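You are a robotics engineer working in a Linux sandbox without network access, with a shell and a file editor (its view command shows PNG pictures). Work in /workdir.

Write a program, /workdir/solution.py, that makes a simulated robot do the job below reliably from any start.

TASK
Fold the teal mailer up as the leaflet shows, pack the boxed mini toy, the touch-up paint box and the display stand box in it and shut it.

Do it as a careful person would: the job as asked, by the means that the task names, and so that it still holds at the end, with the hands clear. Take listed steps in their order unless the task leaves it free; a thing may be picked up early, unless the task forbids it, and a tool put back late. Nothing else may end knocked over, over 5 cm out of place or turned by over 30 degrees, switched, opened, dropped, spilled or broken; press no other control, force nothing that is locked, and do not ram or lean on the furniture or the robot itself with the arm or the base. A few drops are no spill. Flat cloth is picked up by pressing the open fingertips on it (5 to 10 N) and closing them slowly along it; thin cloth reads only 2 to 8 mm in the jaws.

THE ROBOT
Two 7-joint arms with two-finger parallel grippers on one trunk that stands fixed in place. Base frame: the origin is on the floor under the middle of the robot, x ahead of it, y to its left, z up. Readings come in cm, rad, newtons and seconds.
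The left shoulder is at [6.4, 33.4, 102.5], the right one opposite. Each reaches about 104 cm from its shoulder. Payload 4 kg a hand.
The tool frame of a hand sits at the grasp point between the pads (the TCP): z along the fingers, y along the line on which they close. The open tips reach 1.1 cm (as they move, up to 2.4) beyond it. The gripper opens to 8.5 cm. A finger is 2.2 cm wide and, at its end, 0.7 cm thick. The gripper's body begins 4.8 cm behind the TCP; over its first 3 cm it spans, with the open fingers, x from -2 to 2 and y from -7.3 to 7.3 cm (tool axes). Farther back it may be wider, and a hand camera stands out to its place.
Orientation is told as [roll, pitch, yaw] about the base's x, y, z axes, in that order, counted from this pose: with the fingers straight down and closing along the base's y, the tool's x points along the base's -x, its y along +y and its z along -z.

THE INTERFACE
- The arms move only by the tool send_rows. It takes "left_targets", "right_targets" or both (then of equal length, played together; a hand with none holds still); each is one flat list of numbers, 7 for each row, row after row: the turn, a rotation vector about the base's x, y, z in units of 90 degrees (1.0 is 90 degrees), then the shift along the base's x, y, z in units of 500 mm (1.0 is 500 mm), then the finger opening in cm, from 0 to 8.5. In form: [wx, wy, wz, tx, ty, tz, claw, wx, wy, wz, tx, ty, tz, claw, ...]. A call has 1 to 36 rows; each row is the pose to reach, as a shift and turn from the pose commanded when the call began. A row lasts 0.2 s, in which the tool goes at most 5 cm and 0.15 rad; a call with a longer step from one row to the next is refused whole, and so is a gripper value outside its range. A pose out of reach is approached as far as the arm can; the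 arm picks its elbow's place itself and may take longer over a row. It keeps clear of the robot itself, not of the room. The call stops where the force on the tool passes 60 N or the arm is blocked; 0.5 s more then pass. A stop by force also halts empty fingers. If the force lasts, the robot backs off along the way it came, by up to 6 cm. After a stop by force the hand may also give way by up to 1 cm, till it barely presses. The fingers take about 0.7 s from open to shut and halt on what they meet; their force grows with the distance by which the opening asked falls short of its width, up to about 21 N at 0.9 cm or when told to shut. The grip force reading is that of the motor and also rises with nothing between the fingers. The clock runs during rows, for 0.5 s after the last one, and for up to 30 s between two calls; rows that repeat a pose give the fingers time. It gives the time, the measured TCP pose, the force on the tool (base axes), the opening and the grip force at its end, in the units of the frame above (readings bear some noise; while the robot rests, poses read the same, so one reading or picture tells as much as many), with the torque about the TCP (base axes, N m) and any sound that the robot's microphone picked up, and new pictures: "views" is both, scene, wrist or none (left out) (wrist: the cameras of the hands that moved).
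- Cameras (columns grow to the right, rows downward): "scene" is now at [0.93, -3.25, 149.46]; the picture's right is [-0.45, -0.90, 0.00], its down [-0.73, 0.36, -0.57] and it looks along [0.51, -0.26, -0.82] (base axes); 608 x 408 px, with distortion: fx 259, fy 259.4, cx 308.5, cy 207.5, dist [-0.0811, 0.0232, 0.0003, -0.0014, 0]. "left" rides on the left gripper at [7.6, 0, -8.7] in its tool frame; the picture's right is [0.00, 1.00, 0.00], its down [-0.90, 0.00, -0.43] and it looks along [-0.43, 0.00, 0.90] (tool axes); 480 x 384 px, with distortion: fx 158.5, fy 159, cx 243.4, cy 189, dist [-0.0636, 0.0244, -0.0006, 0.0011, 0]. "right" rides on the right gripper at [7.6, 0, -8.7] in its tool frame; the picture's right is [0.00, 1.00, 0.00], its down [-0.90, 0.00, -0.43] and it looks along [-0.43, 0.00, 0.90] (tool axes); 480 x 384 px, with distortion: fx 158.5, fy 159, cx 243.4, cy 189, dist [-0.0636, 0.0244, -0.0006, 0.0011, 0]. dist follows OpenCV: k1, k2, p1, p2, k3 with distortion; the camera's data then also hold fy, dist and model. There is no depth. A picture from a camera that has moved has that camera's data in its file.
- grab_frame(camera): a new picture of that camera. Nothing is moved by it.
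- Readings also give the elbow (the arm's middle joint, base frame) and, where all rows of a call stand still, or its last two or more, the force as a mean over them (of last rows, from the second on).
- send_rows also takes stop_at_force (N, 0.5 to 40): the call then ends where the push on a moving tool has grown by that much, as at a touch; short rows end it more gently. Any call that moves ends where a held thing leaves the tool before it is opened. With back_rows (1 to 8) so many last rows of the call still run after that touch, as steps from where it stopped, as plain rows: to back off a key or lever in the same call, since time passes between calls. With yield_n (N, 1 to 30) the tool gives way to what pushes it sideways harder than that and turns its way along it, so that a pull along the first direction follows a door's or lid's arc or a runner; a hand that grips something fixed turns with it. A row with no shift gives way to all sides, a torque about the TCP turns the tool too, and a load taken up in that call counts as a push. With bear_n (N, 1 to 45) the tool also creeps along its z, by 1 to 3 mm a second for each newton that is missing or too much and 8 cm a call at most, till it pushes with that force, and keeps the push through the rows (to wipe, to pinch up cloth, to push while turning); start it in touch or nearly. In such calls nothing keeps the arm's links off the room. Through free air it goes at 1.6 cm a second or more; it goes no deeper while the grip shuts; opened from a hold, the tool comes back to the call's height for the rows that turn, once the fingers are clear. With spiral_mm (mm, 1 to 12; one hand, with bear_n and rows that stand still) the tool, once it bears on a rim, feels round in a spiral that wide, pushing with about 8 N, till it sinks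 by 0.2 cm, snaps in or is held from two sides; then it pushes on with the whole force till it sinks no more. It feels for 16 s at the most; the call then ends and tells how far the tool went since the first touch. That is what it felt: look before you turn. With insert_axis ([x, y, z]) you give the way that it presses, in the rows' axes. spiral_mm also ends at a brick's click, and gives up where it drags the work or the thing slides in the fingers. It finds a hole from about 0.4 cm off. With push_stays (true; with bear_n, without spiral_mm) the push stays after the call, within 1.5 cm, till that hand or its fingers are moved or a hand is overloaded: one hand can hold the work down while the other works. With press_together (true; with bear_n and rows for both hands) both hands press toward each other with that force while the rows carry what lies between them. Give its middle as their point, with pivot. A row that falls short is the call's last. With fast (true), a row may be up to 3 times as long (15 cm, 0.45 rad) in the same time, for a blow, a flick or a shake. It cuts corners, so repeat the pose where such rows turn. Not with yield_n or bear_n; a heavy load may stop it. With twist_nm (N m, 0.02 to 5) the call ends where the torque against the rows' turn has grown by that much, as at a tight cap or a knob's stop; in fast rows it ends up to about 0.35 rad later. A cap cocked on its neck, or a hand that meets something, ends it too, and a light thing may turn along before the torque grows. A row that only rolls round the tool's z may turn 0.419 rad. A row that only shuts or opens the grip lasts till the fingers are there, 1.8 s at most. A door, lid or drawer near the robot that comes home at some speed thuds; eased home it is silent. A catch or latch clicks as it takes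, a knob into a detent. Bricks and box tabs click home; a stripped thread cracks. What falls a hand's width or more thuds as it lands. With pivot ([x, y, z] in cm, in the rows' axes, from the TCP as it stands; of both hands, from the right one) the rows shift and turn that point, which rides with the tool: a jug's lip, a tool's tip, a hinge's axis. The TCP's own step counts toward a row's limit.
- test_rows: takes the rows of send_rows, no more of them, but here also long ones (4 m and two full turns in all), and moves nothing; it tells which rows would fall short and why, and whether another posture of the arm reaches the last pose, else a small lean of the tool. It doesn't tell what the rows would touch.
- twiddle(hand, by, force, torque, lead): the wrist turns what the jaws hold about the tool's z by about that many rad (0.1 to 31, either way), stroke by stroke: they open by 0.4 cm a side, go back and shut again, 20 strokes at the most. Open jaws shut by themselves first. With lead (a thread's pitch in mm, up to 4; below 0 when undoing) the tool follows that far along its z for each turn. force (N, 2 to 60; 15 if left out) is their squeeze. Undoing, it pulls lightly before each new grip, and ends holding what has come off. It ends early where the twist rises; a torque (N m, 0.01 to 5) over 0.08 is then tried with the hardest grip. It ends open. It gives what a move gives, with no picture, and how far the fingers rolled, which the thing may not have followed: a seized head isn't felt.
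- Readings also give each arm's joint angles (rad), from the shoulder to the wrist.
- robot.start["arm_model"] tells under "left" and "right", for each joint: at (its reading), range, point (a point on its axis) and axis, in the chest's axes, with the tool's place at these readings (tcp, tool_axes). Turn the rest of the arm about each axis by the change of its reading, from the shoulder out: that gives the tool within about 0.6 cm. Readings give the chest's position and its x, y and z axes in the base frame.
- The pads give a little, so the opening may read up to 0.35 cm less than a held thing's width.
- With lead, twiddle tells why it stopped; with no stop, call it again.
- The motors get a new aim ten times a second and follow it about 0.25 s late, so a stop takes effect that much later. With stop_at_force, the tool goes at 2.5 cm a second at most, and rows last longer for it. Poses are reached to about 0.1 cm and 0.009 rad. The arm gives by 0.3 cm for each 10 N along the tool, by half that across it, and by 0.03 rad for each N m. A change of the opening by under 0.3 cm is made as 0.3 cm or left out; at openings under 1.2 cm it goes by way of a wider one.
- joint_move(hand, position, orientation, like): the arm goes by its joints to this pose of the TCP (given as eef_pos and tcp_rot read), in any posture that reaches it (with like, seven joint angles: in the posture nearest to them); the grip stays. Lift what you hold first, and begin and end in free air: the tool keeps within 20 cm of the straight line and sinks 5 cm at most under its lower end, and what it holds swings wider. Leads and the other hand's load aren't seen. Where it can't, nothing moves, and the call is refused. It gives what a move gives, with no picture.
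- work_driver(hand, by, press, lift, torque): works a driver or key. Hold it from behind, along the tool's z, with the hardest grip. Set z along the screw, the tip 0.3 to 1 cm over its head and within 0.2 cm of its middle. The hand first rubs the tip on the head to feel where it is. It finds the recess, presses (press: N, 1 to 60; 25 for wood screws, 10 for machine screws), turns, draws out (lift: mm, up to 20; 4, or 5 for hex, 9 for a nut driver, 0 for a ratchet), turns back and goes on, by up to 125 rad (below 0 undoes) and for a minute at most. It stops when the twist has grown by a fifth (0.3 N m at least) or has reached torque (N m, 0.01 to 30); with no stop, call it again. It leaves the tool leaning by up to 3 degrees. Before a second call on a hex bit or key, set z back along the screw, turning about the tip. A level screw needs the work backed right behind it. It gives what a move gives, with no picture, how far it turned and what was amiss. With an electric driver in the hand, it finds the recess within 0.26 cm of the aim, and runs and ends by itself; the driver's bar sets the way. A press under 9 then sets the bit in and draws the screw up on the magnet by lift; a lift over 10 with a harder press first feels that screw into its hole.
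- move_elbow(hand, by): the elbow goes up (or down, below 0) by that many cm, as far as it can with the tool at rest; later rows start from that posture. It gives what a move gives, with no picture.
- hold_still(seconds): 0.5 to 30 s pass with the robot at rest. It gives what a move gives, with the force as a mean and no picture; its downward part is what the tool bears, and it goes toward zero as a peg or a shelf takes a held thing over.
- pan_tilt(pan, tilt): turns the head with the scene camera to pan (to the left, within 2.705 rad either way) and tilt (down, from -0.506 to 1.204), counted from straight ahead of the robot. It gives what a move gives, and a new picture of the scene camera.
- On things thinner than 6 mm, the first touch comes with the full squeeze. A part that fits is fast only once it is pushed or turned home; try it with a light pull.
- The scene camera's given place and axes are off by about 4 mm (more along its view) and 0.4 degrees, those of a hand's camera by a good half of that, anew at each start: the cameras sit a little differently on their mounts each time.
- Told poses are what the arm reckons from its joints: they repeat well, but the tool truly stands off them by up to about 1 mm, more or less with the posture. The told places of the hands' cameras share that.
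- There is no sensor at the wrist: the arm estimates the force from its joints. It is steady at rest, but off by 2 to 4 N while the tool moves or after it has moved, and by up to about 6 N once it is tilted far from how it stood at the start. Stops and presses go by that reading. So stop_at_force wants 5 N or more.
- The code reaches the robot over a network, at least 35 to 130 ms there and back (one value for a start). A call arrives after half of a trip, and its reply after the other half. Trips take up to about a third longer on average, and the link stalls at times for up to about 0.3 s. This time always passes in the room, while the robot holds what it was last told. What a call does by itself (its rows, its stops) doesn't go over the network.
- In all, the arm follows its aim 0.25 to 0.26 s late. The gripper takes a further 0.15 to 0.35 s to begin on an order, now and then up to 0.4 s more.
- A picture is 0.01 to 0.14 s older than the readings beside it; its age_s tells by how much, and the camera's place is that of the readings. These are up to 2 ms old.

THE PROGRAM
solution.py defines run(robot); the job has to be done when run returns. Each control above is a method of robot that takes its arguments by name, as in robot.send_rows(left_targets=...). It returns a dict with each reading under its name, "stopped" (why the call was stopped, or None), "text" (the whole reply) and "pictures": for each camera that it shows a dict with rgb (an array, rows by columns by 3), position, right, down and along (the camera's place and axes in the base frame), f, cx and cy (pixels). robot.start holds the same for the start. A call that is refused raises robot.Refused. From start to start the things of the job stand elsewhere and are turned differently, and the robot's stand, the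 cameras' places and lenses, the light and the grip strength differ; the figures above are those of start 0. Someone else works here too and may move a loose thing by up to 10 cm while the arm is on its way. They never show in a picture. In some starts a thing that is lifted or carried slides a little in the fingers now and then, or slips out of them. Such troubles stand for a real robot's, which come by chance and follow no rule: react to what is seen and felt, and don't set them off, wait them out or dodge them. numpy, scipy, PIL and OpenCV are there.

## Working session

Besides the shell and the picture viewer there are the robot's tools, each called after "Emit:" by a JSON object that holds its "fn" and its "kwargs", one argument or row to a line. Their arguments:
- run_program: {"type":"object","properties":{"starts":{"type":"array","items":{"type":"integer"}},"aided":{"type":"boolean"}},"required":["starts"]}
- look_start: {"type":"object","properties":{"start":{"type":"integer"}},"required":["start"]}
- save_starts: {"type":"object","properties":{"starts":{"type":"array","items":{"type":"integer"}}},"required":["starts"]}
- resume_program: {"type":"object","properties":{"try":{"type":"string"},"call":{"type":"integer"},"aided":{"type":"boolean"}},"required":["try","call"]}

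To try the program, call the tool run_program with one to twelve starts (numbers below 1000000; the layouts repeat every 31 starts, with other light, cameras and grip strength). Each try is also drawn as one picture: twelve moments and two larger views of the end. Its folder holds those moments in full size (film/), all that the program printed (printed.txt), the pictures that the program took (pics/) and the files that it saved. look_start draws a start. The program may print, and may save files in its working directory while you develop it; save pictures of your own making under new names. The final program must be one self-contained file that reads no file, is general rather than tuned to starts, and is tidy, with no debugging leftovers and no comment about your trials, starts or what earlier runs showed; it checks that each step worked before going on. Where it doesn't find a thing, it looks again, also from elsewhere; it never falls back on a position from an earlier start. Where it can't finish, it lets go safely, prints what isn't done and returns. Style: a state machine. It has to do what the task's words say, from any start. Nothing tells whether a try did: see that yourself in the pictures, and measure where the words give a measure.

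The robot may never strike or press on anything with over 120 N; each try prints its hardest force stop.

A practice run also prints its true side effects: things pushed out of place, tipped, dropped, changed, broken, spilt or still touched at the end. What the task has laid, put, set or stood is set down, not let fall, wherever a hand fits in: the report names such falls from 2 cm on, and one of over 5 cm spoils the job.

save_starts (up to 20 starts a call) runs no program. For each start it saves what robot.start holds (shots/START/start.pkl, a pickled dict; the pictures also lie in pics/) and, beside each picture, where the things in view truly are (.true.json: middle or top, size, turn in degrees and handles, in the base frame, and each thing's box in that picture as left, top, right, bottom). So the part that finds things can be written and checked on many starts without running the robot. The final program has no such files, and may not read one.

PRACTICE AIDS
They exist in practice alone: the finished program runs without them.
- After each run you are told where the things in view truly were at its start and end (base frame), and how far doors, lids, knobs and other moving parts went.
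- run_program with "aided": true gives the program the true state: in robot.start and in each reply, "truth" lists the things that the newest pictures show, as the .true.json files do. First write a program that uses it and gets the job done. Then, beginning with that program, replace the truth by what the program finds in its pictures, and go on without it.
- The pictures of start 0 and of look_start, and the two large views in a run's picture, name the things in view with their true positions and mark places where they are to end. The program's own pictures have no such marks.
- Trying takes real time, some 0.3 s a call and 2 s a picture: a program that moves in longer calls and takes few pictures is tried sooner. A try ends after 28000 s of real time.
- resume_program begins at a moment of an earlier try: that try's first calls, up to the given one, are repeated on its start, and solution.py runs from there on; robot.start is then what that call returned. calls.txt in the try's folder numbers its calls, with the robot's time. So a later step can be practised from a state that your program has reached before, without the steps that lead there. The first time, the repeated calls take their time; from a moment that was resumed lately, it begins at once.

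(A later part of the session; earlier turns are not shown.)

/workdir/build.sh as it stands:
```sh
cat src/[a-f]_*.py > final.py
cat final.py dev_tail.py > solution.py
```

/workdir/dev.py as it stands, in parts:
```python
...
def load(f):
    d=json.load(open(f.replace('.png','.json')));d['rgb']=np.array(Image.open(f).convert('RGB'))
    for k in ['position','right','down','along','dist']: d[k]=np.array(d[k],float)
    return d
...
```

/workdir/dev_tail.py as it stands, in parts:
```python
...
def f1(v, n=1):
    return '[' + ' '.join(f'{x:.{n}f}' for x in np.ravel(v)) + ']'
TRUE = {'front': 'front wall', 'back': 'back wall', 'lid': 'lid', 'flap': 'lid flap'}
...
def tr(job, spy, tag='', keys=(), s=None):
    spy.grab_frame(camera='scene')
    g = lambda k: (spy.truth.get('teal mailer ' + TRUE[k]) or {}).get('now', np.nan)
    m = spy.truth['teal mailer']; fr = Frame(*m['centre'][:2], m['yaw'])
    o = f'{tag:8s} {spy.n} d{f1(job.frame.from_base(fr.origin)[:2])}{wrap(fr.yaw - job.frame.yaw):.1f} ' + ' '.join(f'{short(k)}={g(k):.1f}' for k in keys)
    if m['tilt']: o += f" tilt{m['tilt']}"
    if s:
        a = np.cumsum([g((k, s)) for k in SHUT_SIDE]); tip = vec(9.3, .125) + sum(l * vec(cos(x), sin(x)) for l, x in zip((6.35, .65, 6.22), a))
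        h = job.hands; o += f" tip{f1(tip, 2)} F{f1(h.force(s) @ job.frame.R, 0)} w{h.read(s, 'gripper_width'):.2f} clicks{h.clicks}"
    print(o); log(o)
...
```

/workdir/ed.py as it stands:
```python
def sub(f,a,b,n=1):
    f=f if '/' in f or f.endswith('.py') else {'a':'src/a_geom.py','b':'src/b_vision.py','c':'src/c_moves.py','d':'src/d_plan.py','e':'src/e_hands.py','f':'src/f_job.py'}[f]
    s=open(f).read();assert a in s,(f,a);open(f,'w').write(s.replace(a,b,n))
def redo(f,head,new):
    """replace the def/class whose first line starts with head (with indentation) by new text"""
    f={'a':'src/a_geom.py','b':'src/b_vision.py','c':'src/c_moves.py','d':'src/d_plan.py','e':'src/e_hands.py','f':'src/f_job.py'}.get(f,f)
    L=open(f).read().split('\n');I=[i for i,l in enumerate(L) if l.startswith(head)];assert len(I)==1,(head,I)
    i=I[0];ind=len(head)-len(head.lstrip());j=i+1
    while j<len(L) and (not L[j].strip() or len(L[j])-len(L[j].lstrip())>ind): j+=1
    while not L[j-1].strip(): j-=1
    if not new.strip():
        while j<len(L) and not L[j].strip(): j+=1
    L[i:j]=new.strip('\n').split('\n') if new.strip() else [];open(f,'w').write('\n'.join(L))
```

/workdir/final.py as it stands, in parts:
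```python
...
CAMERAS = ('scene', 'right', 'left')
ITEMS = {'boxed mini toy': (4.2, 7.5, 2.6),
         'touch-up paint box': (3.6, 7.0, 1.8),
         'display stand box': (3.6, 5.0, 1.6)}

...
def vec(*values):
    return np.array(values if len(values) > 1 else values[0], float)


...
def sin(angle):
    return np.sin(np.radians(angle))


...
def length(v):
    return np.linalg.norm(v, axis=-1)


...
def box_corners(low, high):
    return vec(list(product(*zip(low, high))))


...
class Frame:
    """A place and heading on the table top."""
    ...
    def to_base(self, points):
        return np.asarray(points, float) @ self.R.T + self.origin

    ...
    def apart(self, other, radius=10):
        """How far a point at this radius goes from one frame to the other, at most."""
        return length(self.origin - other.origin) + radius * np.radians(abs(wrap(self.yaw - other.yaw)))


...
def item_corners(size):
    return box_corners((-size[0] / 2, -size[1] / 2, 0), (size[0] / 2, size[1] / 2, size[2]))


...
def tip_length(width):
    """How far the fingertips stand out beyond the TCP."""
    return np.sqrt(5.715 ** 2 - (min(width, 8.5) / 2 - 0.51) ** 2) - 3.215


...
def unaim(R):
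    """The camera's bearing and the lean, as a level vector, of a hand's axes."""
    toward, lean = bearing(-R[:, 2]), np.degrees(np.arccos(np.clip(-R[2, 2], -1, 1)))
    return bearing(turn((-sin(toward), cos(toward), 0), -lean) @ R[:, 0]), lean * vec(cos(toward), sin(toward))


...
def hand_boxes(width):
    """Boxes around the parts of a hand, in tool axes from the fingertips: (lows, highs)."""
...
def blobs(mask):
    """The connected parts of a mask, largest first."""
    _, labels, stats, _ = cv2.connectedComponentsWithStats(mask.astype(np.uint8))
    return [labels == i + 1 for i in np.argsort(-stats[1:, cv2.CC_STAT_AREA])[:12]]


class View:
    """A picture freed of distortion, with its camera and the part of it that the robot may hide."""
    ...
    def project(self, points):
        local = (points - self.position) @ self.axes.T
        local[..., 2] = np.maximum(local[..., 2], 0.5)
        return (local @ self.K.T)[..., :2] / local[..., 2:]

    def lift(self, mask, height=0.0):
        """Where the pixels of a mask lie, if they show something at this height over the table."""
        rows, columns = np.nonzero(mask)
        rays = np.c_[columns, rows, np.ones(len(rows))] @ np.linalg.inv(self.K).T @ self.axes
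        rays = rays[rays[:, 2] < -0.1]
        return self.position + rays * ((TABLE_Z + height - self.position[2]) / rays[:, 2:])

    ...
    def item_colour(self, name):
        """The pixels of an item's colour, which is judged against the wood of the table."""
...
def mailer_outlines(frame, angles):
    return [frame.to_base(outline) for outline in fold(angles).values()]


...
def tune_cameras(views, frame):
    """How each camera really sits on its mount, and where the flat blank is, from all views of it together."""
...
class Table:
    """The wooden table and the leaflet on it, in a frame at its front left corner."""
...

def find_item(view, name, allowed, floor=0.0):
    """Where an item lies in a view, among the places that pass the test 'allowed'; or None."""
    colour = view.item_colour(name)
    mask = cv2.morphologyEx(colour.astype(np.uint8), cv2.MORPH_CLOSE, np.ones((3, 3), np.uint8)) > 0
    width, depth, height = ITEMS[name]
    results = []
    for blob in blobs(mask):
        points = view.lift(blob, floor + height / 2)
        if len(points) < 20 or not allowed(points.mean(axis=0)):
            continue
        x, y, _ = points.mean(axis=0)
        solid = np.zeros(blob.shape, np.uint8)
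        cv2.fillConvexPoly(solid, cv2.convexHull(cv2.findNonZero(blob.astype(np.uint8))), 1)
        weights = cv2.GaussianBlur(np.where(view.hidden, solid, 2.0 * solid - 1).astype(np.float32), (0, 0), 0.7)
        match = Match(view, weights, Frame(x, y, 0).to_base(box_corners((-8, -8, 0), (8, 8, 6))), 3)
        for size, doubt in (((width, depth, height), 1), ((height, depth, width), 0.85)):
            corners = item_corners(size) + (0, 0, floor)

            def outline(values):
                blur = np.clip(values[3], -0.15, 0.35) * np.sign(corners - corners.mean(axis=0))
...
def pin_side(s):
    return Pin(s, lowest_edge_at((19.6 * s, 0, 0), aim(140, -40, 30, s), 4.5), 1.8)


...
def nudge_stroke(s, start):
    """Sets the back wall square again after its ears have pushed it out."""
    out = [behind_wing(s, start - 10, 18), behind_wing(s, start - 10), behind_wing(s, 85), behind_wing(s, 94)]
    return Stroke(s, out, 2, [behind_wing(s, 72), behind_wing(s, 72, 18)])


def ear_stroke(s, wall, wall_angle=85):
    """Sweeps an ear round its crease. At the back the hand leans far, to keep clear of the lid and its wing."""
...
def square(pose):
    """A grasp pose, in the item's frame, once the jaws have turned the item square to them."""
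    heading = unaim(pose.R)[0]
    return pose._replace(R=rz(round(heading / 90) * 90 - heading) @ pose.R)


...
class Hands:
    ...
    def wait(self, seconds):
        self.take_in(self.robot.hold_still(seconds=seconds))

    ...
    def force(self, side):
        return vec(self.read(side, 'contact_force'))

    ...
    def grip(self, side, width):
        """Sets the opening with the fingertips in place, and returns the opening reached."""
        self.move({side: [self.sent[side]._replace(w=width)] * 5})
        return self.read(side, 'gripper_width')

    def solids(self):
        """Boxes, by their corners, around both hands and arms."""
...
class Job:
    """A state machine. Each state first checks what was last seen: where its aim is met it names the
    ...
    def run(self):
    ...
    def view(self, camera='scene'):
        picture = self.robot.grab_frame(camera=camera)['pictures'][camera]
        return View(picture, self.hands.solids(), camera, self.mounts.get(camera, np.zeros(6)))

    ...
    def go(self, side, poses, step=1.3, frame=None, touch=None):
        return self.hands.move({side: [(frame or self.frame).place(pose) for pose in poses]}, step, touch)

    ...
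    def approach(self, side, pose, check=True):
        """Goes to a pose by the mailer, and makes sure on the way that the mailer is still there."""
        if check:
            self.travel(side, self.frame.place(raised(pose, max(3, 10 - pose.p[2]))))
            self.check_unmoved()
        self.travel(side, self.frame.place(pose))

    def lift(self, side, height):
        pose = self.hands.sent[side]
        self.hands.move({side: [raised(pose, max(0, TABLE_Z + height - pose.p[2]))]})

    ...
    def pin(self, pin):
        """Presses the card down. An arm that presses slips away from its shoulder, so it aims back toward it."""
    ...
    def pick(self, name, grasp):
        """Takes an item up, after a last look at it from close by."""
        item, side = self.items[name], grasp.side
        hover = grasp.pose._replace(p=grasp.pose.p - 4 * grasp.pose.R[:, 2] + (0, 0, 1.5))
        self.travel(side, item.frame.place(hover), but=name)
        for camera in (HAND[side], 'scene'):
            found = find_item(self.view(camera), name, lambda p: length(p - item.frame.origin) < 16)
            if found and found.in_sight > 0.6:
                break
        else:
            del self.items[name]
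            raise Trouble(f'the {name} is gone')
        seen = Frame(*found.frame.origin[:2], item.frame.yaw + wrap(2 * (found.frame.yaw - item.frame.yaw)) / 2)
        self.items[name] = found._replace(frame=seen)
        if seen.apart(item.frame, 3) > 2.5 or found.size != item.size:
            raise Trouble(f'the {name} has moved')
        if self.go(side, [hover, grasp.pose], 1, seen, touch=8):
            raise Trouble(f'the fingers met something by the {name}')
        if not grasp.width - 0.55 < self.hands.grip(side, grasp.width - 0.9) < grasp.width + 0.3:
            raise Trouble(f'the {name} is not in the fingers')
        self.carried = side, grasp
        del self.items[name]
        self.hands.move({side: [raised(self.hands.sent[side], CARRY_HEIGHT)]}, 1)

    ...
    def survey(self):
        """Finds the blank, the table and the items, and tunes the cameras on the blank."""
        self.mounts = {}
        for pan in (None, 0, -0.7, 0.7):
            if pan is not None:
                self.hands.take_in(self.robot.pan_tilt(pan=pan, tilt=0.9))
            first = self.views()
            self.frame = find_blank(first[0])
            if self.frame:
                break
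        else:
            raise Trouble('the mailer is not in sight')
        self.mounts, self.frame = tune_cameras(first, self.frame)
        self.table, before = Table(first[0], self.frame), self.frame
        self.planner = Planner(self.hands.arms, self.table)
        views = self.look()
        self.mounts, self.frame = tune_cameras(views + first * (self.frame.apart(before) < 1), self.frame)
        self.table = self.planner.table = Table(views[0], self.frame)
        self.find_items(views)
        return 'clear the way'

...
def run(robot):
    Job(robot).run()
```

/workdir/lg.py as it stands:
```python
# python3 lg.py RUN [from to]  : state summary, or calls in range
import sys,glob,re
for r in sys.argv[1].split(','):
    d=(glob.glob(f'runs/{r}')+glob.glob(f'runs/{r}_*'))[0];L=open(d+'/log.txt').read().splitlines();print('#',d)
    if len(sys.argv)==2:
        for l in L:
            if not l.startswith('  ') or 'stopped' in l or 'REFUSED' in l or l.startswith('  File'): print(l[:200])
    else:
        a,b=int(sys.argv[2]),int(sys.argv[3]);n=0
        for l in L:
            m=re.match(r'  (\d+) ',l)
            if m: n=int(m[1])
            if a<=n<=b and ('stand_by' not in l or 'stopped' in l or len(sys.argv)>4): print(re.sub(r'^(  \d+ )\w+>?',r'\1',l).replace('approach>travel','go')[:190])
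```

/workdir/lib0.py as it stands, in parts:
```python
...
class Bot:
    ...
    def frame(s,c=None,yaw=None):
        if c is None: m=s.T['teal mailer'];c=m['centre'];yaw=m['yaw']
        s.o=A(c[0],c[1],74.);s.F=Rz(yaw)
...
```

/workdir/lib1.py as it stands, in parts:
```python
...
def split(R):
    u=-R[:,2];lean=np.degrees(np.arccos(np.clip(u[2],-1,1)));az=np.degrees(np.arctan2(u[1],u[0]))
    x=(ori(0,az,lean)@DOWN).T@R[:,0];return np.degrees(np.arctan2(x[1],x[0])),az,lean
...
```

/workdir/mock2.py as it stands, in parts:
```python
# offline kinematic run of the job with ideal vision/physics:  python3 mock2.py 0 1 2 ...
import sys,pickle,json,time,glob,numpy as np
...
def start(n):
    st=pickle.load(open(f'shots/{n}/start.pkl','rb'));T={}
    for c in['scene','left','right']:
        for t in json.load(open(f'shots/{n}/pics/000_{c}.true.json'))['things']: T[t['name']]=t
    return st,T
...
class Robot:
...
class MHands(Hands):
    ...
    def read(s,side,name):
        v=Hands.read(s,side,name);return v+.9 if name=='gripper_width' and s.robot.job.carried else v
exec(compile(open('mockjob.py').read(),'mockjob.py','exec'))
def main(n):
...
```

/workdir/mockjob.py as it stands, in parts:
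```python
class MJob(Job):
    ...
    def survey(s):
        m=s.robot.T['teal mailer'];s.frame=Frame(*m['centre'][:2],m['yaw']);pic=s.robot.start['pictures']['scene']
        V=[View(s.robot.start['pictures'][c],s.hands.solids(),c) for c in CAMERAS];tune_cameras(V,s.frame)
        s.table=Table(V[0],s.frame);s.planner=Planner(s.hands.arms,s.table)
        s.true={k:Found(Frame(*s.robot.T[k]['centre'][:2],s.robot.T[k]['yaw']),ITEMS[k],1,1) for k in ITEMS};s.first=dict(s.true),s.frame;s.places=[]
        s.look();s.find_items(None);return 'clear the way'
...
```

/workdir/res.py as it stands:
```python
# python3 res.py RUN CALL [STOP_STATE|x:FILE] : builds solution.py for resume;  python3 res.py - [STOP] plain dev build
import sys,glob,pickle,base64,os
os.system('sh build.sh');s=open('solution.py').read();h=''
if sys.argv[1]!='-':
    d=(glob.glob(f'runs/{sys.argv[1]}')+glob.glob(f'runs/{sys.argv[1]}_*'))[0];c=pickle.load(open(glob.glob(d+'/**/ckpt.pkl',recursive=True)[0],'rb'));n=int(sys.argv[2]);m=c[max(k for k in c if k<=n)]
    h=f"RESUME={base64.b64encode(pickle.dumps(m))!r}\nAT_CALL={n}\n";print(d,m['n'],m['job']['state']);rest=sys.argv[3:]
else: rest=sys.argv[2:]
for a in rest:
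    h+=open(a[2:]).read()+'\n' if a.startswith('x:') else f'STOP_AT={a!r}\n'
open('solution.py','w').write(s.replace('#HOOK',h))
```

```bash
cd /workdir && python3 - <<'E'
from ed import *
sub('f',"tune_cameras(views + first * (self.frame.apart(before) < 1), self.frame)","tune_cameras(views + first if self.frame.apart(before) < 1 else views, self.frame)")
E
cat > smoke.py <<'E'
# offline smoke test with the real vision code on crude rendered pictures:  python3 smoke.py N
exec(open('mock2.py').read().split("exec(compile(open('mockjob.py')")[0])
COL={'boxed mini toy':(215,110,35),'touch-up paint box':(120,60,160),'display stand box':(215,190,60)}
def grab_frame(s,camera):
    j=s.job;pic=dict(s.start['pictures'][camera]);pic['dist']=[0]*5
    if camera!='scene':
        p,R=s.cmd[camera];pic.update(position=p+R@(7.6,0,-8.7),right=R@(0,1,0),down=R@(-.902,0,-.432),along=R@(-.432,0,.902))
    v=View(pic,[]);img=np.full(pic['rgb'].shape,110,np.uint8);t=s.table
    def draw(P,c):
        P=np.vstack([np.linspace(a,b,12) for a in P for b in P]);P=P[(P-v.position)@v.axes[2]>2]
        if len(P)>2: cv2.fillConvexPoly(img,cv2.convexHull((np.clip(v.project(P),-4000,4000)*16).astype(np.int32)),c,cv2.LINE_AA,4)
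    draw(t.frame.to_base(box_corners((0,0,-2.5),(t.width,t.depth,0))),(200,148,86));draw(t.leaflet,(235,235,235))
    L=[(o,(30,140,150)) for o in mailer_outlines(*s.world())]+[(f.to_base(item_corners(ITEMS[k])),COL[k]) for k,f in s.items.items()]
    for o,c in sorted(L,key=lambda e:-length(e[0].mean(0)-v.position)): draw(o,c)
    pic['rgb']=img;return {'pictures':{camera:pic}}
Robot.grab_frame=grab_frame
class SJob(Job):
    def look(s):
        s.robot.now=s.frame if s.state!='survey' else s.robot.now[0],{**s.robot.now[1],**{k:v for k,v in s.angles.items()},'rocked':0};return Job.look(s)
    def pick(s,name,grasp):
        s.picking=name;Job.pick(s,name,grasp);s.picking=None;s.held=name;del s.robot.items[name]
    def put_down(s,*a,**k):
        if s.carried:
            side,g=s.carried;p=s.hands.sent[side];s.robot.items[s.held]=Frame(*p.p[:2],unaim(p.R)[0]-unaim(square(g.pose).R)[0])
        return Job.put_down(s,*a,**k)
    def lock(s,side):
        Job.lock(s,side);return True
def main(n):
    r=Robot(n);j=r.job=SJob(r);j.hands=MHands(r);j.note=[];m=r.T['teal mailer'];r.now=Frame(*m['centre'][:2],m['yaw']),{}
    r.world=lambda:r.now;r.items={k:Frame(*r.T[k]['centre'][:2],r.T[k]['yaw']) for k in ITEMS}
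    r.table=Table(View(r.start['pictures']['scene'],j.hands.solids()),r.now[0]);t0=time.time()
    j.run();print(n,f'calls {r.n} cpu {time.time()-t0:.0f}s',dict(j.tries))
for n in sys.argv[1:]: main(int(n))
E
OMP_NUM_THREADS=1 timeout 550 python3 smoke.py 2 2>&1 | tail -12 | cut -c1-250
```

```text
The mailer is folded, packed and shut.
2 calls 254 cpu 64s {'survey': 1, 'clear the way': 2, 'overhang': 2, 'back crease': 2, 'front wall': 2, 'work place': 2, 'back wall': 2, 'ears': 3, 'side walls': 3, 'pack': 4, 'lid place': 2, 'wings': 3, 'flap': 2, 'shut': 2}
```

```bash
cd /workdir && python3 res.py - "side walls"
```

```text
(no output)
```

Emit:
{"fn": "run_program", "kwargs": {
  "starts": [21,0],
  "aided": true
}}

```text
start 21: the program ran to its end; ended at 333 s after 141 calls; force stops 0; side effects: none; picture: runs/040_start21/film.png
truly, at the start (base frame, cm): teal mailer middle [55.5, 1.6, 74.1], turned -72.0 degrees; boxed mini toy middle [82.6, 28.8, 75.3], turned -33.0 degrees; teal mailer inside top [55.9, 1.7, 74.3], turned -72.0 degrees; touch-up paint box middle [80.9, -13.9, 74.9], turned -131.0 degrees; display stand box middle [72.6, -19.1, 74.8], turned 2.0 degrees; teal mailer right front ear middle [50.4, -12.4, 74.1], turned to -0.0 degrees (shut 90.0, open 0.0); teal mailer right inner wall middle [61.4, -16.9, 74.1], turned to 0.0 degrees (shut 90.0, open 0.0); teal mailer right wall top middle [60.4, -13.6, 74.1], turned to 0.0 degrees (shut 90.0, open 0.0); teal mailer right outer wall middle [59.3, -10.3, 74.1], turned to 0.0 degrees (shut 90.0, open 0.0); teal mailer front wall middle [46.7, -1.2, 74.1], turned to 0.0 degrees (shut 90.0, open 0.0); teal mailer left front ear middle [43.2, 10.0, 74.1], turned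 to -0.0 degrees (shut 90.0, open 0.0); teal mailer left inner wall middle [49.6, 20.1, 74.1], turned to 0.0 degrees (shut 90.0, open 0.0); teal mailer right back ear middle [67.8, -6.8, 74.1], turned to 0.0 degrees (shut 90.0, open 0.0); teal mailer left wall top middle [50.6, 16.8, 74.1], turned to 0.0 degrees (shut 90.0, open 0.0); teal mailer left outer wall middle [51.7, 13.5, 74.1], turned to 0.0 degrees (shut 90.0, open 0.0); teal mailer left back ear middle [60.7, 15.6, 74.1], turned to 0.0 degrees (shut 90.0, open 0.0)
truly, at the end (base frame, cm): teal mailer middle [54.4, 1.3, 74.2], turned -78.0 degrees; boxed mini toy middle [82.6, 28.8, 75.3], turned -33.0 degrees; teal mailer inside top [54.8, 1.4, 74.3], turned -78.0 degrees; touch-up paint box middle [80.9, -13.9, 74.9], turned -131.0 degrees; display stand box middle [72.6, -19.1, 74.8], turned 2.0 degrees; teal mailer left lid wing middle [59.8, 13.3, 86.4], turned to 0.8 degrees (shut 90.0, open 0.0); teal mailer left inner wall middle [50.3, 20.3, 74.2], turned to 0.3 degrees (shut 90.0, open 0.0); teal mailer right front ear middle [52.2, -8.6, 77.8], turned to 85.6 degrees (shut 90.0, open 0.0); teal mailer left wall top middle [51.0, 16.9, 74.2], turned to -0.3 degrees (shut 90.0, open 0.0); teal mailer right inner wall middle [58.5, -17.7, 74.2], turned to 0.2 degrees (shut 90.0, open 0.0); teal mailer right lid wing middle [64.3, -7.3, 86.4], turned to 0.2 degrees (shut 90.0, open 0.0); teal mailer left back ear middle [56.2, 11.3, 77.5], turned to 82.2 degrees (shut 90.0, open 0.0); teal mailer right wall top middle [57.8, -14.3, 74.2], turned to -0.2 degrees (shut 90.0, open 0.0); teal mailer left front ear middle [48.3, 9.4, 77.8], turned to 85.9 degrees (shut 90.0, open 0.0); teal mailer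 left outer wall middle [51.7, 13.5, 74.2], turned to 0.0 degrees (shut 90.0, open 0.0); teal mailer right outer wall middle [57.0, -10.9, 74.2], turned to 0.0 degrees (shut 90.0, open 0.0)
truly, parts that move: teal mailer right front ear turns from 90 (shut) to 0 (open) degrees: -0 at the start, -18.9 to 147.5 on the way, 85.6 at the end; teal mailer right inner wall turns from 90 (shut) to 0 (open) degrees: 0 at the start, 0 to 1.2 on the way, 0.2 at the end; teal mailer right wall top turns from 90 (shut) to 0 (open) degrees: 0 at the start, -0.3 to 1.2 on the way, -0.2 at the end; teal mailer right outer wall turns from 90 (shut) to 0 (open) degrees: 0 at the start, -0.1 to 1.5 on the way, 0 at the end; teal mailer front wall turns from 90 (shut) to 0 (open) degrees: 0 at the start, 0 to 143.2 on the way, 75.2 at the end; teal mailer left front ear turns from 90 (shut) to 0 (open) degrees: -0 at the start, -18.9 to 148.8 on the way, 85.9 at the end; teal mailer left inner wall turns from 90 (shut) to 0 (open) degrees: 0 at the start, 0 to 0.3 on the way, 0.3 at the end; teal mailer right back ear turns from 90 (shut) to 0 (open) degrees: 0 at the start, -67 to 141.9 on the way, 82.3 at the end

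start 0: the program ran to its end; ended at 568 s after 238 calls; force stops 0; side effects: none; picture: runs/040_start0/film.png
truly, at the start (base frame, cm): teal mailer middle [60.0, -27.0, 74.1], turned -29.0 degrees; boxed mini toy middle [52.9, 3.1, 75.3], turned 132.0 degrees; teal mailer inside top [60.2, -26.7, 74.3], turned -29.0 degrees; touch-up paint box middle [85.6, -38.0, 74.9], turned -147.0 degrees; display stand box middle [96.9, -29.0, 74.8], turned -135.0 degrees; teal mailer front wall middle [55.4, -35.1, 74.1], turned to 0.0 degrees (shut 90.0, open 0.0); teal mailer left front ear middle [45.3, -29.2, 74.1], turned to -0.0 degrees (shut 90.0, open 0.0); teal mailer right front ear middle [65.7, -40.8, 74.1], turned to -0.0 degrees (shut 90.0, open 0.0); teal mailer left inner wall middle [43.1, -17.5, 74.1], turned to 0.0 degrees (shut 90.0, open 0.0); teal mailer left wall top middle [46.1, -19.2, 74.1], turned to 0.0 degrees (shut 90.0, open 0.0); teal mailer left back ear middle [54.3, -13.3, 74.1], turned to 0.0 degrees (shut 90.0, open 0.0); teal mailer left lid wing middle [59.9, -5.7, 74.1], turned to 0.0 degrees (shut 90.0, open 0.0); teal mailer left outer wall middle [49.1, -20.9, 74.1], turned to 0.0 degrees (shut 90.0, open 0.0); teal mailer right outer wall middle [70.9, -33.2, 74.1], turned to 0.0 degrees (shut 90.0, open 0.0); teal mailer right wall top middle [73.9, -34.9, 74.1], turned to 0.0 degrees (shut 90.0, open 0.0); teal mailer right inner wall middle [76.9, -36.6, 74.1], turned to 0.0 degrees (shut 90.0, open 0.0)
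truly, at the end (base frame, cm): teal mailer middle [51.7, -17.1, 74.1], turned -73.0 degrees; boxed mini toy middle [58.8, 10.5, 75.3], turned 95.0 degrees; teal mailer inside top [52.1, -17.0, 74.3], turned -73.0 degrees; touch-up paint box middle [85.6, -38.0, 74.9], turned -147.0 degrees; display stand box middle [97.3, -28.2, 74.8], turned -140.0 degrees; teal mailer left lid wing middle [56.5, -4.7, 86.4], turned to 1.0 degrees (shut 90.0, open 0.0); teal mailer left back ear middle [52.9, -7.0, 77.6], turned to 82.6 degrees (shut 90.0, open 0.0); teal mailer right front ear middle [50.3, -27.1, 77.7], turned to 85.9 degrees (shut 90.0, open 0.0); teal mailer left inner wall middle [46.2, 1.5, 74.2], turned to 0.1 degrees (shut 90.0, open 0.0); teal mailer tuck flap middle [60.8, -14.4, 95.0], turned to -0.0 degrees (shut 90.0, open 0.0); teal mailer left wall top middle [47.2, -1.8, 74.2], turned to -0.1 degrees (shut 90.0, open 0.0); teal mailer lid middle [59.5, -14.8, 86.3], turned to 0.5 degrees (shut 90.0, open 0.0); teal mailer left outer wall middle [48.2, -5.1, 74.2], turned to 0.0 degrees (shut 90.0, open 0.0); teal mailer left front ear middle [45.1, -9.5, 77.7], turned to 85.4 degrees (shut 90.0, open 0.0); teal mailer front wall middle [45.1, -19.1, 77.2], turned to 76.2 degrees (shut 90.0, open 0.0); teal mailer right wall top middle [56.3, -32.4, 74.2], turned to -0.2 degrees (shut 90.0, open 0.0)
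truly, parts that move: teal mailer front wall turns from 90 (shut) to 0 (open) degrees: 0 at the start, 0 to 143.6 on the way, 76.2 at the end; teal mailer left front ear turns from 90 (shut) to 0 (open) degrees: -0 at the start, -20 to 148 on the way, 85.4 at the end; teal mailer right front ear turns from 90 (shut) to 0 (open) degrees: -0 at the start, -20 to 149.5 on the way, 85.9 at the end; teal mailer left inner wall turns from 90 (shut) to 0 (open) degrees: 0 at the start, 0 to 0.2 on the way, 0.1 at the end; teal mailer left wall top turns from 90 (shut) to 0 (open) degrees: 0 at the start, -0.2 to 0 on the way, -0.1 at the end; teal mailer left back ear turns from 90 (shut) to 0 (open) degrees: 0 at the start, -60.6 to 143.1 on the way, 82.6 at the end; teal mailer left lid wing turns from 90 (shut) to 0 (open) degrees: 0 at the start, 0 to 1.5 on the way, 1 at the end; teal mailer left outer wall turns from 90 (shut) to 0 (open) degrees: 0 at the start, 0 to 0.5 on the way, 0 at the end
clear the way: the touch-up paint box has moved
clear the way: the display stand box is not in the fingers
clear the way: the display stand box is not in the fingers
clear the way: the display stand box is not in the fingers
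clear the way: the display stand box is not in the fingers
clear the way: the display stand box is not in the fingers
clear the way: the display stand box is not in the fingers
```

```bash
cd /workdir; python3 lg.py 040_start21,040_start0 | cut -c1-150; grep -E "back_wall>(stroke|pin) |back_wall>stroke>wait" runs/040_start21/log.txt | cut -c1-130; python3 lg.py 040_start0 10 62 | grep -E "pick|park" | cut -c1-150
```

```text
# runs/040_start21
== survey 0-8 t11 M(55.5 1.5 -72) err[0.1 -0.0] 0.0 fit0.97 mini[-0.4 0.1]3 paint[0.2 0.1]5 stand[0.2 -0.0]1
== overhang 8-19 t29 M(51.1 1.8 -70) err[0.0 -0.1] -0.2 fit0.97
== overhang 19-29 t41 M(50.4 1.9 -70) err[-0.0 -0.1] -0.1 fit0.97
== back crease 29-46 t93 M(50.2 1.4 -68) err[0.0 -0.1] 0.5 fit0.98 back=30/30
== front wall 46-60 t134 M(50.2 1.5 -69) err[0.0 0.0] 0.6 fit0.94 front=88/84 back=30/30
== work place 60-73 t161 M(55.1 1.5 -79) err[0.0 -0.0] -0.1 fit0.94 front=87/84 back=30/29
  82 back_wall>lift r2 p[18.8 0.2 4.9] F[0 -1 -0] w3.54 stopped in row 2 (right hand): the held thing left the tool; the commanded pose is now the mea
== back wall 73-88 t201 M(54.5 1.3 -77) err[0.1 0.0] 0.8 fit0.94 front=86/84 back=87/86 beR=0/-11 beL=0/-11
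  97 back_wall>lift r2 p[18.9 0.2 5.0] F[-0 -0 -0] w4.39 stopped in row 2 (right hand): the held thing left the tool; the commanded pose is now the me
== back wall 88-103 t238 M(54.5 1.3 -77) err[0.0 -0.0] 1.0 fit0.92 front=74 back=96/95 beR=0/-32 beL=0/-32
  116 ears>lift l2 p[-19.0 0.2 4.8] F[1 1 -2] w4.35 stopped in row 2 (left hand): the held thing left the tool; the commanded pose is now the measured
== ears 103-122 t285 M(54.4 1.3 -77) err[0.0 -0.0] 0.9 fit0.93 front=78/75 back=85 feR=100/86 beR=92/82 beL=0/-32
  135 ears>lift r2 p[18.9 0.2 4.9] F[1 -1 -1] w4.39 stopped in row 2 (right hand): the held thing left the tool; the commanded pose is now the measure
== ears 122-141 t332 M(54.4 1.3 -77) err[0.0 -0.0] 0.8 fit0.94 front=79/75 back=83/82 feR=100/86 beR=92/82 feL=87/86 beL=94/82
real 560 s
# runs/040_start0
== survey 0-9 t16 M(60.0 -27.0 -29) err[0.0 0.0] -0.2 fit0.96 mini[-0.3 -0.2]-1 paint[0.5 -0.2]1 stand[0.2 -0.0]-4
== clear the way 9-25 t64 M(60.1 -27.0 -29) err[0.1 0.1] -0.2 fit0.97 mini[-0.3 -0.1]-3 paint[0.6 -0.3]-0 stand[0.1 -0.0]-12
!! clear the way 27 Trouble('the touch-up paint box has moved')
== clear the way 25-27 t72 M(60.1 -27.0 -29) err[0.1 0.1] -0.2 fit0.97 mini[-0.3 -0.1]-3 paint[-0.7 -0.3]8 stand[0.1 -0.0]-12
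!! clear the way 40 Trouble('the display stand box is not in the fingers')
== clear the way 36-40 t110 M(60.1 -27.0 -29) err[0.0 0.1] -0.2 fit0.97 mini[-0.3 -0.1]-3 paint[-0.7 -0.3]8 stand[0.2 0.1]-0
!! clear the way 51 Trouble('the display stand box is not in the fingers')
== clear the way 47-51 t135 M(60.1 -27.0 -29) err[0.0 0.1] -0.2 fit0.97 mini[-0.3 -0.1]-3 paint[-0.7 -0.3]8 stand[0.2 -0.0]-1
!! clear the way 62 Trouble('the display stand box is not in the fingers')
== clear the way 58-62 t161 M(60.1 -27.0 -29) err[0.1 0.1] -0.1 fit0.97 mini[-0.3 -0.1]-3 paint[-0.7 -0.3]8 stand[0.2 0.0]-1
!! clear the way 73 Trouble('the display stand box is not in the fingers')
== clear the way 69-73 t186 M(60.1 -26.9 -29) err[0.1 0.1] -0.2 fit0.97 mini[-0.3 -0.1]-3 paint[-0.7 -0.3]8 stand[0.2 -0.0]-1
!! clear the way 84 Trouble('the display stand box is not in the fingers')
== clear the way 80-84 t212 M(60.1 -26.9 -29) err[0.0 0.1] -0.2 fit0.97 mini[-0.3 -0.1]-3 paint[-0.7 -0.3]8 stand[0.3 0.0]-1
!! clear the way 95 Trouble('the display stand box is not in the fingers')
== clear the way 91-95 t238 M(60.1 -26.9 -29) err[0.0 0.1] -0.2 fit0.97 mini[-0.3 -0.1]-3 paint[-0.7 -0.3]8 stand[0.2 0.1]-1
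== overhang 102-113 t267 M(57.0 -30.2 -27) err[-0.0 -0.0] 0.3 fit0.98
== overhang 113-123 t280 M(55.9 -31.5 -26) err[-0.0 0.0] 0.1 fit0.98
== back crease 123-140 t326 M(55.8 -31.3 -26) err[0.0 0.0] 0.2 fit0.98 back=28/28
== front wall 140-154 t361 M(55.9 -31.2 -25) err[0.0 0.1] 0.6 fit0.98 front=88/84 back=28/28
== work place 154-170 t398 M(52.5 -16.9 -75) err[-0.0 0.1] -0.1 fit0.95 front=86/84 back=28/28
  179 back_wall>lift r2 p[18.8 0.3 4.9] F[1 -1 0] w4.46 stopped in row 2 (right hand): the held thing left the tool; the commanded pose is now the mea
== back wall 170-185 t435 M(51.8 -17.0 -73) err[-0.1 0.1] 0.6 fit0.92 front=86/84 back=85/85 beR=0/-10 beL=0/-10
  194 back_wall>lift r2 p[18.7 0.2 5.0] F[2 -0 -1] w4.46 stopped in row 2 (right hand): the held thing left the tool; the commanded pose is now the me
== back wall 185-200 t468 M(51.9 -17.0 -74) err[-0.0 0.2] 0.4 fit0.88 front=77/76 back=94/93 beR=0/-28 beL=0/-28
  213 ears>lift l2 p[-19.1 0.4 5.1] F[-1 3 -1] w4.54 stopped in row 2 (left hand): the held thing left the tool; the commanded pose is now the measure
== ears 200-219 t520 M(51.9 -17.0 -73) err[-0.1 0.2] -0.0 fit0.91 front=76/75 back=83/83 feR=92/86 beR=91/83 beL=0/-28
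  232 ears>lift r2 p[18.8 0.2 5.0] F[2 1 -1] w4.46 stopped in row 2 (right hand): the held thing left the tool; the commanded pose is now the measured
== ears 219-238 t568 M(51.9 -16.9 -73) err[-0.1 0.2] -0.1 fit0.91 front=80/76 back=82/81 feL=87/85 beL=92/83
real 833 s
  77 back_wall>pin r4 p[18.8 0.5 0.8] F[1 -5 32] w4.69
  79 back_wall>stroke l28 p[-2.9 2.3 3.3] F[-5 3 22] w0.00
  80 back_wall>stroke>wait r0 p[18.8 0.5 0.7] F[1 -6 31] w4.69 l0 p[-2.9 1.9 2.8] F[-4 1 16] w0.00
  81 back_wall>stroke l20 p[-12.7 13.2 16.3] F[0 -2 0] w0.00
  92 back_wall>pin r4 p[18.9 0.5 0.7] F[1 -5 30] w4.73
  94 back_wall>stroke l21 p[-2.9 2.3 3.2] F[-7 4 27] w0.00
  95 back_wall>stroke>wait r0 p[18.9 0.5 0.7] F[0 -5 31] w4.69 l0 p[-2.9 1.8 2.2] F[-4 2 14] w0.00
  96 back_wall>stroke l21 p[-12.7 13.1 16.3] F[-2 -1 -0] w0.00
  10 park>pick>travel>make_way l28 p[-50.0 44.2 27.0] F[2 -0 -1] w0.00
  11 park>pick>travel r30 p[-21.2 22.5 6.7] F[1 -1 1] w7.67
  14 park>pick r7 p[-21.1 22.8 1.3] F[0 0 1] w7.67
  15 park>pick>grip r7 p[-21.1 22.9 1.4] F[0 1 -0] w4.18
  16 park>pick r4 p[-21.1 22.9 4.7] F[1 0 -1] w4.18
  17 park>carry>travel r8 p[-19.5 32.1 4.6] F[-0 0 -0] w4.18
  18 park>put_down r6 p[-19.5 32.2 1.3] F[1 0 0] w4.18
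  19 park>put_down>grip r6 p[-19.5 32.1 1.2] F[0 0 1] w6.23
  20 park>put_down r4 p[-19.5 32.1 4.2] F[-0 0 1] w6.23
  26 park>pick>travel r24 p[25.7 4.3 5.3] F[-2 2 0] w7.13
  37 park>pick>travel r30 p[31.2 14.0 5.2] F[-0 -1 -1] w7.09
  39 park>pick r9 p[33.1 16.3 1.0] F[0 -1 -1] w7.09
  40 park>pick>grip r6 p[33.1 16.1 1.3] F[1 -1 -1] w5.44
  48 park>pick>travel r30 p[31.6 13.7 5.3] F[2 -0 -1] w7.09
  50 park>pick r7 p[33.1 16.3 1.0] F[0 -0 -0] w7.09
  51 park>pick>grip r6 p[33.0 16.1 1.2] F[1 -0 -2] w5.40
  59 park>pick>travel r30 p[31.4 13.7 5.3] F[0 -0 -1] w7.09
  61 park>pick r7 p[33.0 16.5 1.1] F[1 -1 -1] w7.09
  62 park>pick>grip r6 p[33.0 16.4 1.2] F[0 -1 -2] w5.47
```

```bash
cd /workdir && ls runs/040_start0/pics | grep -E "png" | sed -n 14,30p | tr '\n' ' '; python3 - <<'E'
import cv2,glob,numpy as np
F=sorted(glob.glob('runs/040_start0/pics/*_right.png'));print([f[-13:-10] for f in F[:12]])
I=[cv2.imread(f) for f in F if 26<=int(f[-13:-10])<=52]
cv2.imwrite('tmp/v.png',np.hstack([i[60:360,60:420] for i in I[:4]]))
E
sed -n 36,43p runs/040_start0/calls.txt | tr '\n' ';'
```

```text
033_left.png 036_right.png 046_scene.png 047_right.png 048_left.png 051_right.png 060_scene.png 061_right.png 062_left.png 065_right.png 074_scene.png 075_right.png 076_left.png 079_right.png 087_scene.png 088_right.png 089_left.png ['000', '002', '010', '016', '032', '036', '047', '051', '061', '065', '075', '079']
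36 95.2 s grab_frame;37 104.4 s send_rows;38 104.5 s grab_frame;39 107.9 s send_rows;40 109.7 s send_rows;41 111.4 s send_rows;42 112.8 s send_rows;43 114.1 s send_rows;
```

View /workdir/tmp/v.png

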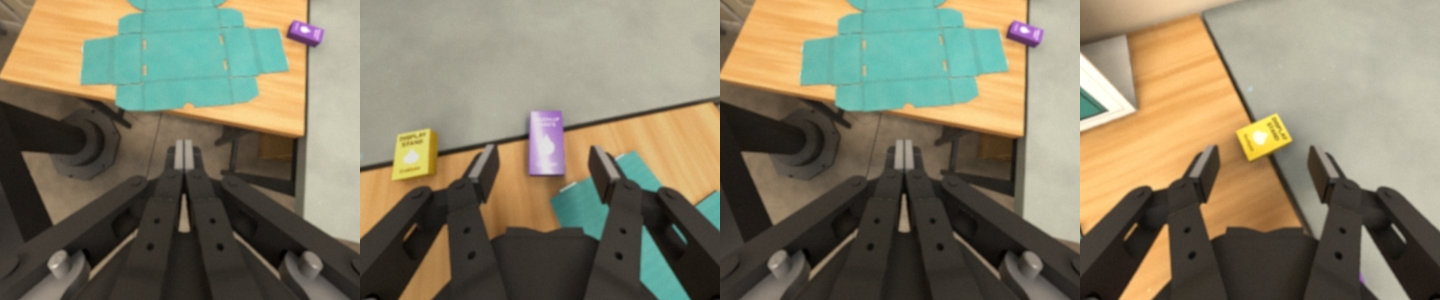

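```bash
cd /workdir && cat > rv.py <<'E'
# helpers: load a run's picture as a View
import glob,pickle,json,numpy as np
np.set_printoptions(suppress=True,linewidth=200,precision=2)
for f in sorted(glob.glob('src/[a-f]_*.py')): exec(compile(open(f).read(),f,'exec'))
def rview(run,name,w=0):
    d=json.load(open(f'runs/{run}/pics/{name}.json'));cam=name.split('_')[1];d['rgb']=cv2.imread(f'runs/{run}/pics/{name}.png')[...,::-1]
    c=pickle.load(open(f'runs/{run}/ckpt.pkl','rb'));m=c[max(c)]['job']['mounts'][cam];B=[]
    if cam!='scene':
        A=vec(d['right'],d['down'],d['along']).T;R=A@np.linalg.inv(vec((0,1,0),(-.902,0,-.432),(-.432,0,.902)).T);p=d['position']-R@(7.6,0,-8.7)+R[:,2]*tip_length(w)
        B=[box_corners(lo-.6,hi+.6)@R.T+p for lo,hi in zip(*hand_boxes(w))]
    return View(d,B,cam,m)
def rtruth(run,name):
    p=f'runs/{run}/pics/{name}.true.json'
    return {t['name']:t for t in json.load(open(p))['things']}
E
cat > tmp/d1.py <<'E'
exec(open('rv.py').read())
v=rview('040_start0','036_right',7.1);n='touch-up paint box';f=find_item(v,n,lambda p:True);print(f.frame.x,f.frame.y,f.frame.yaw,f[1:])
img=v.rgb.copy();m=v.item_colour(n);img2=img.copy();img2[m]=(255,0,0);img2[v.hidden]*=.5
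Z=5;c=lambda i:cv2.resize(i[150:260,200:300].astype(np.uint8),None,fx=Z,fy=Z,interpolation=cv2.INTER_NEAREST)
o=c(img)
for fr,sz,col in((f.frame,f.size,(255,0,0)),(Frame(85.6,-38,-147),ITEMS[n],(0,255,0))):
    for p in (v.project(fr.to_base(item_corners(sz)))-(200,150)+.5)*Z: cv2.circle(o,tuple(p.astype(int)),3,col,-1)
cv2.imwrite('tmp/v.png',np.hstack([o,c(img2)])[...,::-1])
E
python3 tmp/d1.py; ls runs/040_start0/pics | grep 036
```

```text
84.87826617760246 -38.30985959703914 41.47584386620887 ((1.8, 7.0, 3.6), np.float64(0.6712764240761658), np.float64(0.9963889821968425))
036_right.json
036_right.png
```

View /workdir/tmp/v.png

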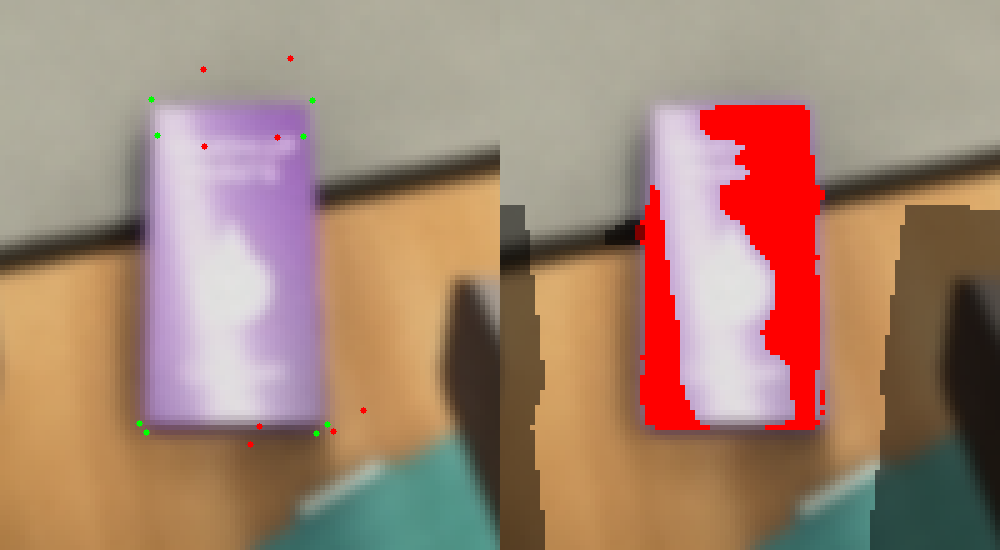

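```bash
cd /workdir && python3 - <<'E'
from ed import *
sub('b',"""def find_item(view, name, allowed, floor=0.0):
    \"\"\"Where an item lies in a view, among the places that pass the test 'allowed'; or None.\"\"\"""","""def find_item(view, name, allowed, floor=0.0):
    \"\"\"Where an item lies in a view, among the places that pass the test 'allowed'; or None.
    Print and glare may cut its colour into several patches, so patches that lie close are taken together.\"\"\"""")
sub('b',"""    results = []
    for blob in blobs(mask):
        points = view.lift(blob, floor + height / 2)
        if len(points) < 20 or not allowed(points.mean(axis=0)):
            continue
        x, y, _ = points.mean(axis=0)
""","""    patches = [(blob, view.lift(blob, floor + height / 2)) for blob in blobs(mask)]
    patches = [(blob, points.mean(axis=0)) for blob, points in patches if len(points) > 19 and allowed(points.mean(axis=0))]
    results = []
    for first, middle in patches:
        blob = np.any([b for b, m in patches if length(m - middle) < 0.55 * depth and b.sum() > 0.12 * first.sum()], axis=0)
        x, y, _ = view.lift(blob, floor + height / 2).mean(axis=0)
""")
sub('f',"if not grasp.width - 0.55 < self.hands.grip(side, grasp.width - 0.9) < grasp.width + 0.3:","if not -0.55 < self.hands.grip(side, grasp.width - 0.9) - grasp.width < 0.3 + 7 * abs(sin(2 * unaim(grasp.pose.R)[0])) / 2:")
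sub('dev_tail.py',"""    spy.grab_frame(camera='scene')
    g = lambda k: (spy.truth.get('teal mailer ' + TRUE[k]) or {}).get('now', np.nan)""","""    n = spy.n; get = lambda k: spy.truth.get('teal mailer ' + TRUE[k]) or spy.truth.get('teal mailer tuck flap' * (k == 'flap')) or {'n': -1}
    for c in CAMERAS:
        spy.grab_frame(camera=c)
        if all(get(k)['n'] > n for k in keys): break
    g = lambda k: get(k)['now'] if get(k)['n'] > n else np.nan""")
E
python3 tmp/d1.py
cat > x1.py <<'E'
def experiment(job, spy):
    s = 1
    T = lambda tag: tr(job, spy, tag, ['back', ('back ear', s)])
    job.pin(pin_side(-s)); st = ear_stroke(s, 'back', 95)
    job.approach(s, st.out[0], False); T('in')
    for i in (3, 5, 6, 7, 8, 9):
        job.go(s, st.out[(1 if i == 3 else 4 if i == 5 else i):i + 1]); T(f'out{i}')
    job.hands.wait(5); T('held'); print(f1(job.hands.force(s) @ job.frame.R))
    job.go(s, st.back, 2); T('back')
    st = nudge_stroke(s, 85)
    job.approach(s, st.out[0], False); job.go(s, st.out[1:]); T('nudge'); job.hands.wait(4); T('nudge4')
    job.go(s, st.back, 2); T('end')
E
python3 res.py 040_start21 103 x:x1.py
```

```text
85.52485931344681 -38.02897071253792 30.944568488018312 ((3.6, 7.0, 1.8), np.float64(0.9234348764691772), np.float64(0.996945511873091))
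runs/040_start21 103 back wall
```

Emit:
{"fn": "resume_program", "kwargs": {
  "try": "runs/040_start21",
  "call": 103,
  "aided": true
}}

```text
start 21: the program ran to its end; ended at 282 s after 43 calls; force stops 0; side effects: mailer left inner is still touched; picture: runs/041_start21/film.png
truly, at the start (base frame, cm): teal mailer middle [55.5, 1.6, 74.1], turned -72.0 degrees; boxed mini toy middle [82.6, 28.8, 75.3], turned -33.0 degrees; teal mailer inside top [55.9, 1.7, 74.3], turned -72.0 degrees; touch-up paint box middle [80.9, -13.9, 74.9], turned -131.0 degrees; display stand box middle [72.6, -19.1, 74.8], turned 2.0 degrees; teal mailer right front ear middle [50.4, -12.4, 74.1], turned to -0.0 degrees (shut 90.0, open 0.0); teal mailer right inner wall middle [61.4, -16.9, 74.1], turned to 0.0 degrees (shut 90.0, open 0.0); teal mailer right wall top middle [60.4, -13.6, 74.1], turned to 0.0 degrees (shut 90.0, open 0.0); teal mailer right outer wall middle [59.3, -10.3, 74.1], turned to 0.0 degrees (shut 90.0, open 0.0); teal mailer front wall middle [46.7, -1.2, 74.1], turned to 0.0 degrees (shut 90.0, open 0.0); teal mailer left front ear middle [43.2, 10.0, 74.1], turned to -0.0 degrees (shut 90.0, open 0.0); teal mailer left inner wall middle [49.6, 20.1, 74.1], turned to 0.0 degrees (shut 90.0, open 0.0); teal mailer right back ear middle [67.8, -6.8, 74.1], turned to 0.0 degrees (shut 90.0, open 0.0); teal mailer left wall top middle [50.6, 16.8, 74.1], turned to 0.0 degrees (shut 90.0, open 0.0); teal mailer left outer wall middle [51.7, 13.5, 74.1], turned to 0.0 degrees (shut 90.0, open 0.0); teal mailer left back ear middle [60.7, 15.6, 74.1], turned to 0.0 degrees (shut 90.0, open 0.0)
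truly, at the end (base frame, cm): teal mailer middle [54.4, 1.3, 74.2], turned -78.0 degrees; boxed mini toy middle [82.6, 28.8, 75.3], turned -33.0 degrees; teal mailer inside top [54.8, 1.4, 74.3], turned -78.0 degrees; touch-up paint box middle [80.9, -13.9, 74.9], turned -131.0 degrees; display stand box middle [72.6, -19.1, 74.8], turned 2.0 degrees; teal mailer left inner wall middle [50.3, 20.3, 74.1], turned to 0.3 degrees (shut 90.0, open 0.0); teal mailer left wall top middle [51.0, 16.9, 74.1], turned to -0.3 degrees (shut 90.0, open 0.0); teal mailer left outer wall middle [51.8, 13.5, 74.2], turned to -0.0 degrees (shut 90.0, open 0.0); teal mailer right lid wing middle [62.0, -7.9, 86.5], turned to 1.4 degrees (shut 90.0, open 0.0); teal mailer left front ear middle [44.7, 11.2, 76.9], turned to -6.7 degrees (shut 90.0, open 0.0); teal mailer left back ear middle [59.3, 13.9, 77.2], turned to -31.7 degrees (shut 90.0, open 0.0); teal mailer left lid wing middle [57.6, 12.8, 86.5], turned to 0.8 degrees (shut 90.0, open 0.0); teal mailer tuck flap middle [59.3, 2.3, 95.2], turned to -0.0 degrees (shut 90.0, open 0.0); teal mailer lid middle [59.8, 2.5, 86.4], turned to 1.4 degrees (shut 90.0, open 0.0); teal mailer right back ear middle [59.6, -7.1, 77.1], turned to 82.6 degrees (shut 90.0, open 0.0); teal mailer back wall middle [60.3, 2.6, 77.3], turned to 92.2 degrees (shut 90.0, open 0.0)
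truly, parts that move: teal mailer right front ear turns from 90 (shut) to 0 (open) degrees: -0 at the start, -18.9 to -0 on the way, -6.7 at the end; teal mailer right inner wall turns from 90 (shut) to 0 (open) degrees: 0 at the start, 0 to 1.3 on the way, 1.2 at the end; teal mailer right wall top turns from 90 (shut) to 0 (open) degrees: 0 at the start, -0.3 to 1.6 on the way, 1.1 at the end; teal mailer right outer wall turns from 90 (shut) to 0 (open) degrees: 0 at the start, -3.9 to 1.5 on the way, -0 at the end; teal mailer front wall turns from 90 (shut) to 0 (open) degrees: 0 at the start, 0 to 143.2 on the way, 71.5 at the end; teal mailer left front ear turns from 90 (shut) to 0 (open) degrees: -0 at the start, -18.9 to -0 on the way, -6.7 at the end; teal mailer left inner wall turns from 90 (shut) to 0 (open) degrees: 0 at the start, 0 to 0.3 on the way, 0.3 at the end; teal mailer right back ear turns from 90 (shut) to 0 (open) degrees: 0 at the start, -67 to 142.2 on the way, 82.6 at the end
in       111 d[-0.0 0.0]-1.0 back=nan beR=-31.7
out3     115 d[-0.0 0.0]-1.0 back=nan beR=13.1
out5     119 d[-0.0 -0.1]-1.0 back=nan beR=53.8 tilt1
out6     123 d[-0.0 -0.1]-1.0 back=nan beR=82.3 tilt1
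out7     125 d[-0.0 -0.1]-1.0 back=88.2 beR=108.2
out8     127 d[-0.0 -0.1]-1.0 back=86.5 beR=127.6
out9     129 d[-0.0 -0.1]-1.0 back=84.2 beR=142.1
held     131 d[-0.0 -0.1]-1.0 back=84.1 beR=141.8
[0.5 -1.4 0.4]
back     135 d[-0.0 -0.1]-1.0 back=nan beR=82.6
nudge    140 d[-0.0 -0.1]-1.0 back=nan beR=82.6
nudge4   144 d[-0.0 -0.1]-1.0 back=nan beR=82.6
end      146 d[-0.0 -0.1]-1.0 back=92.2 beR=82.6
```

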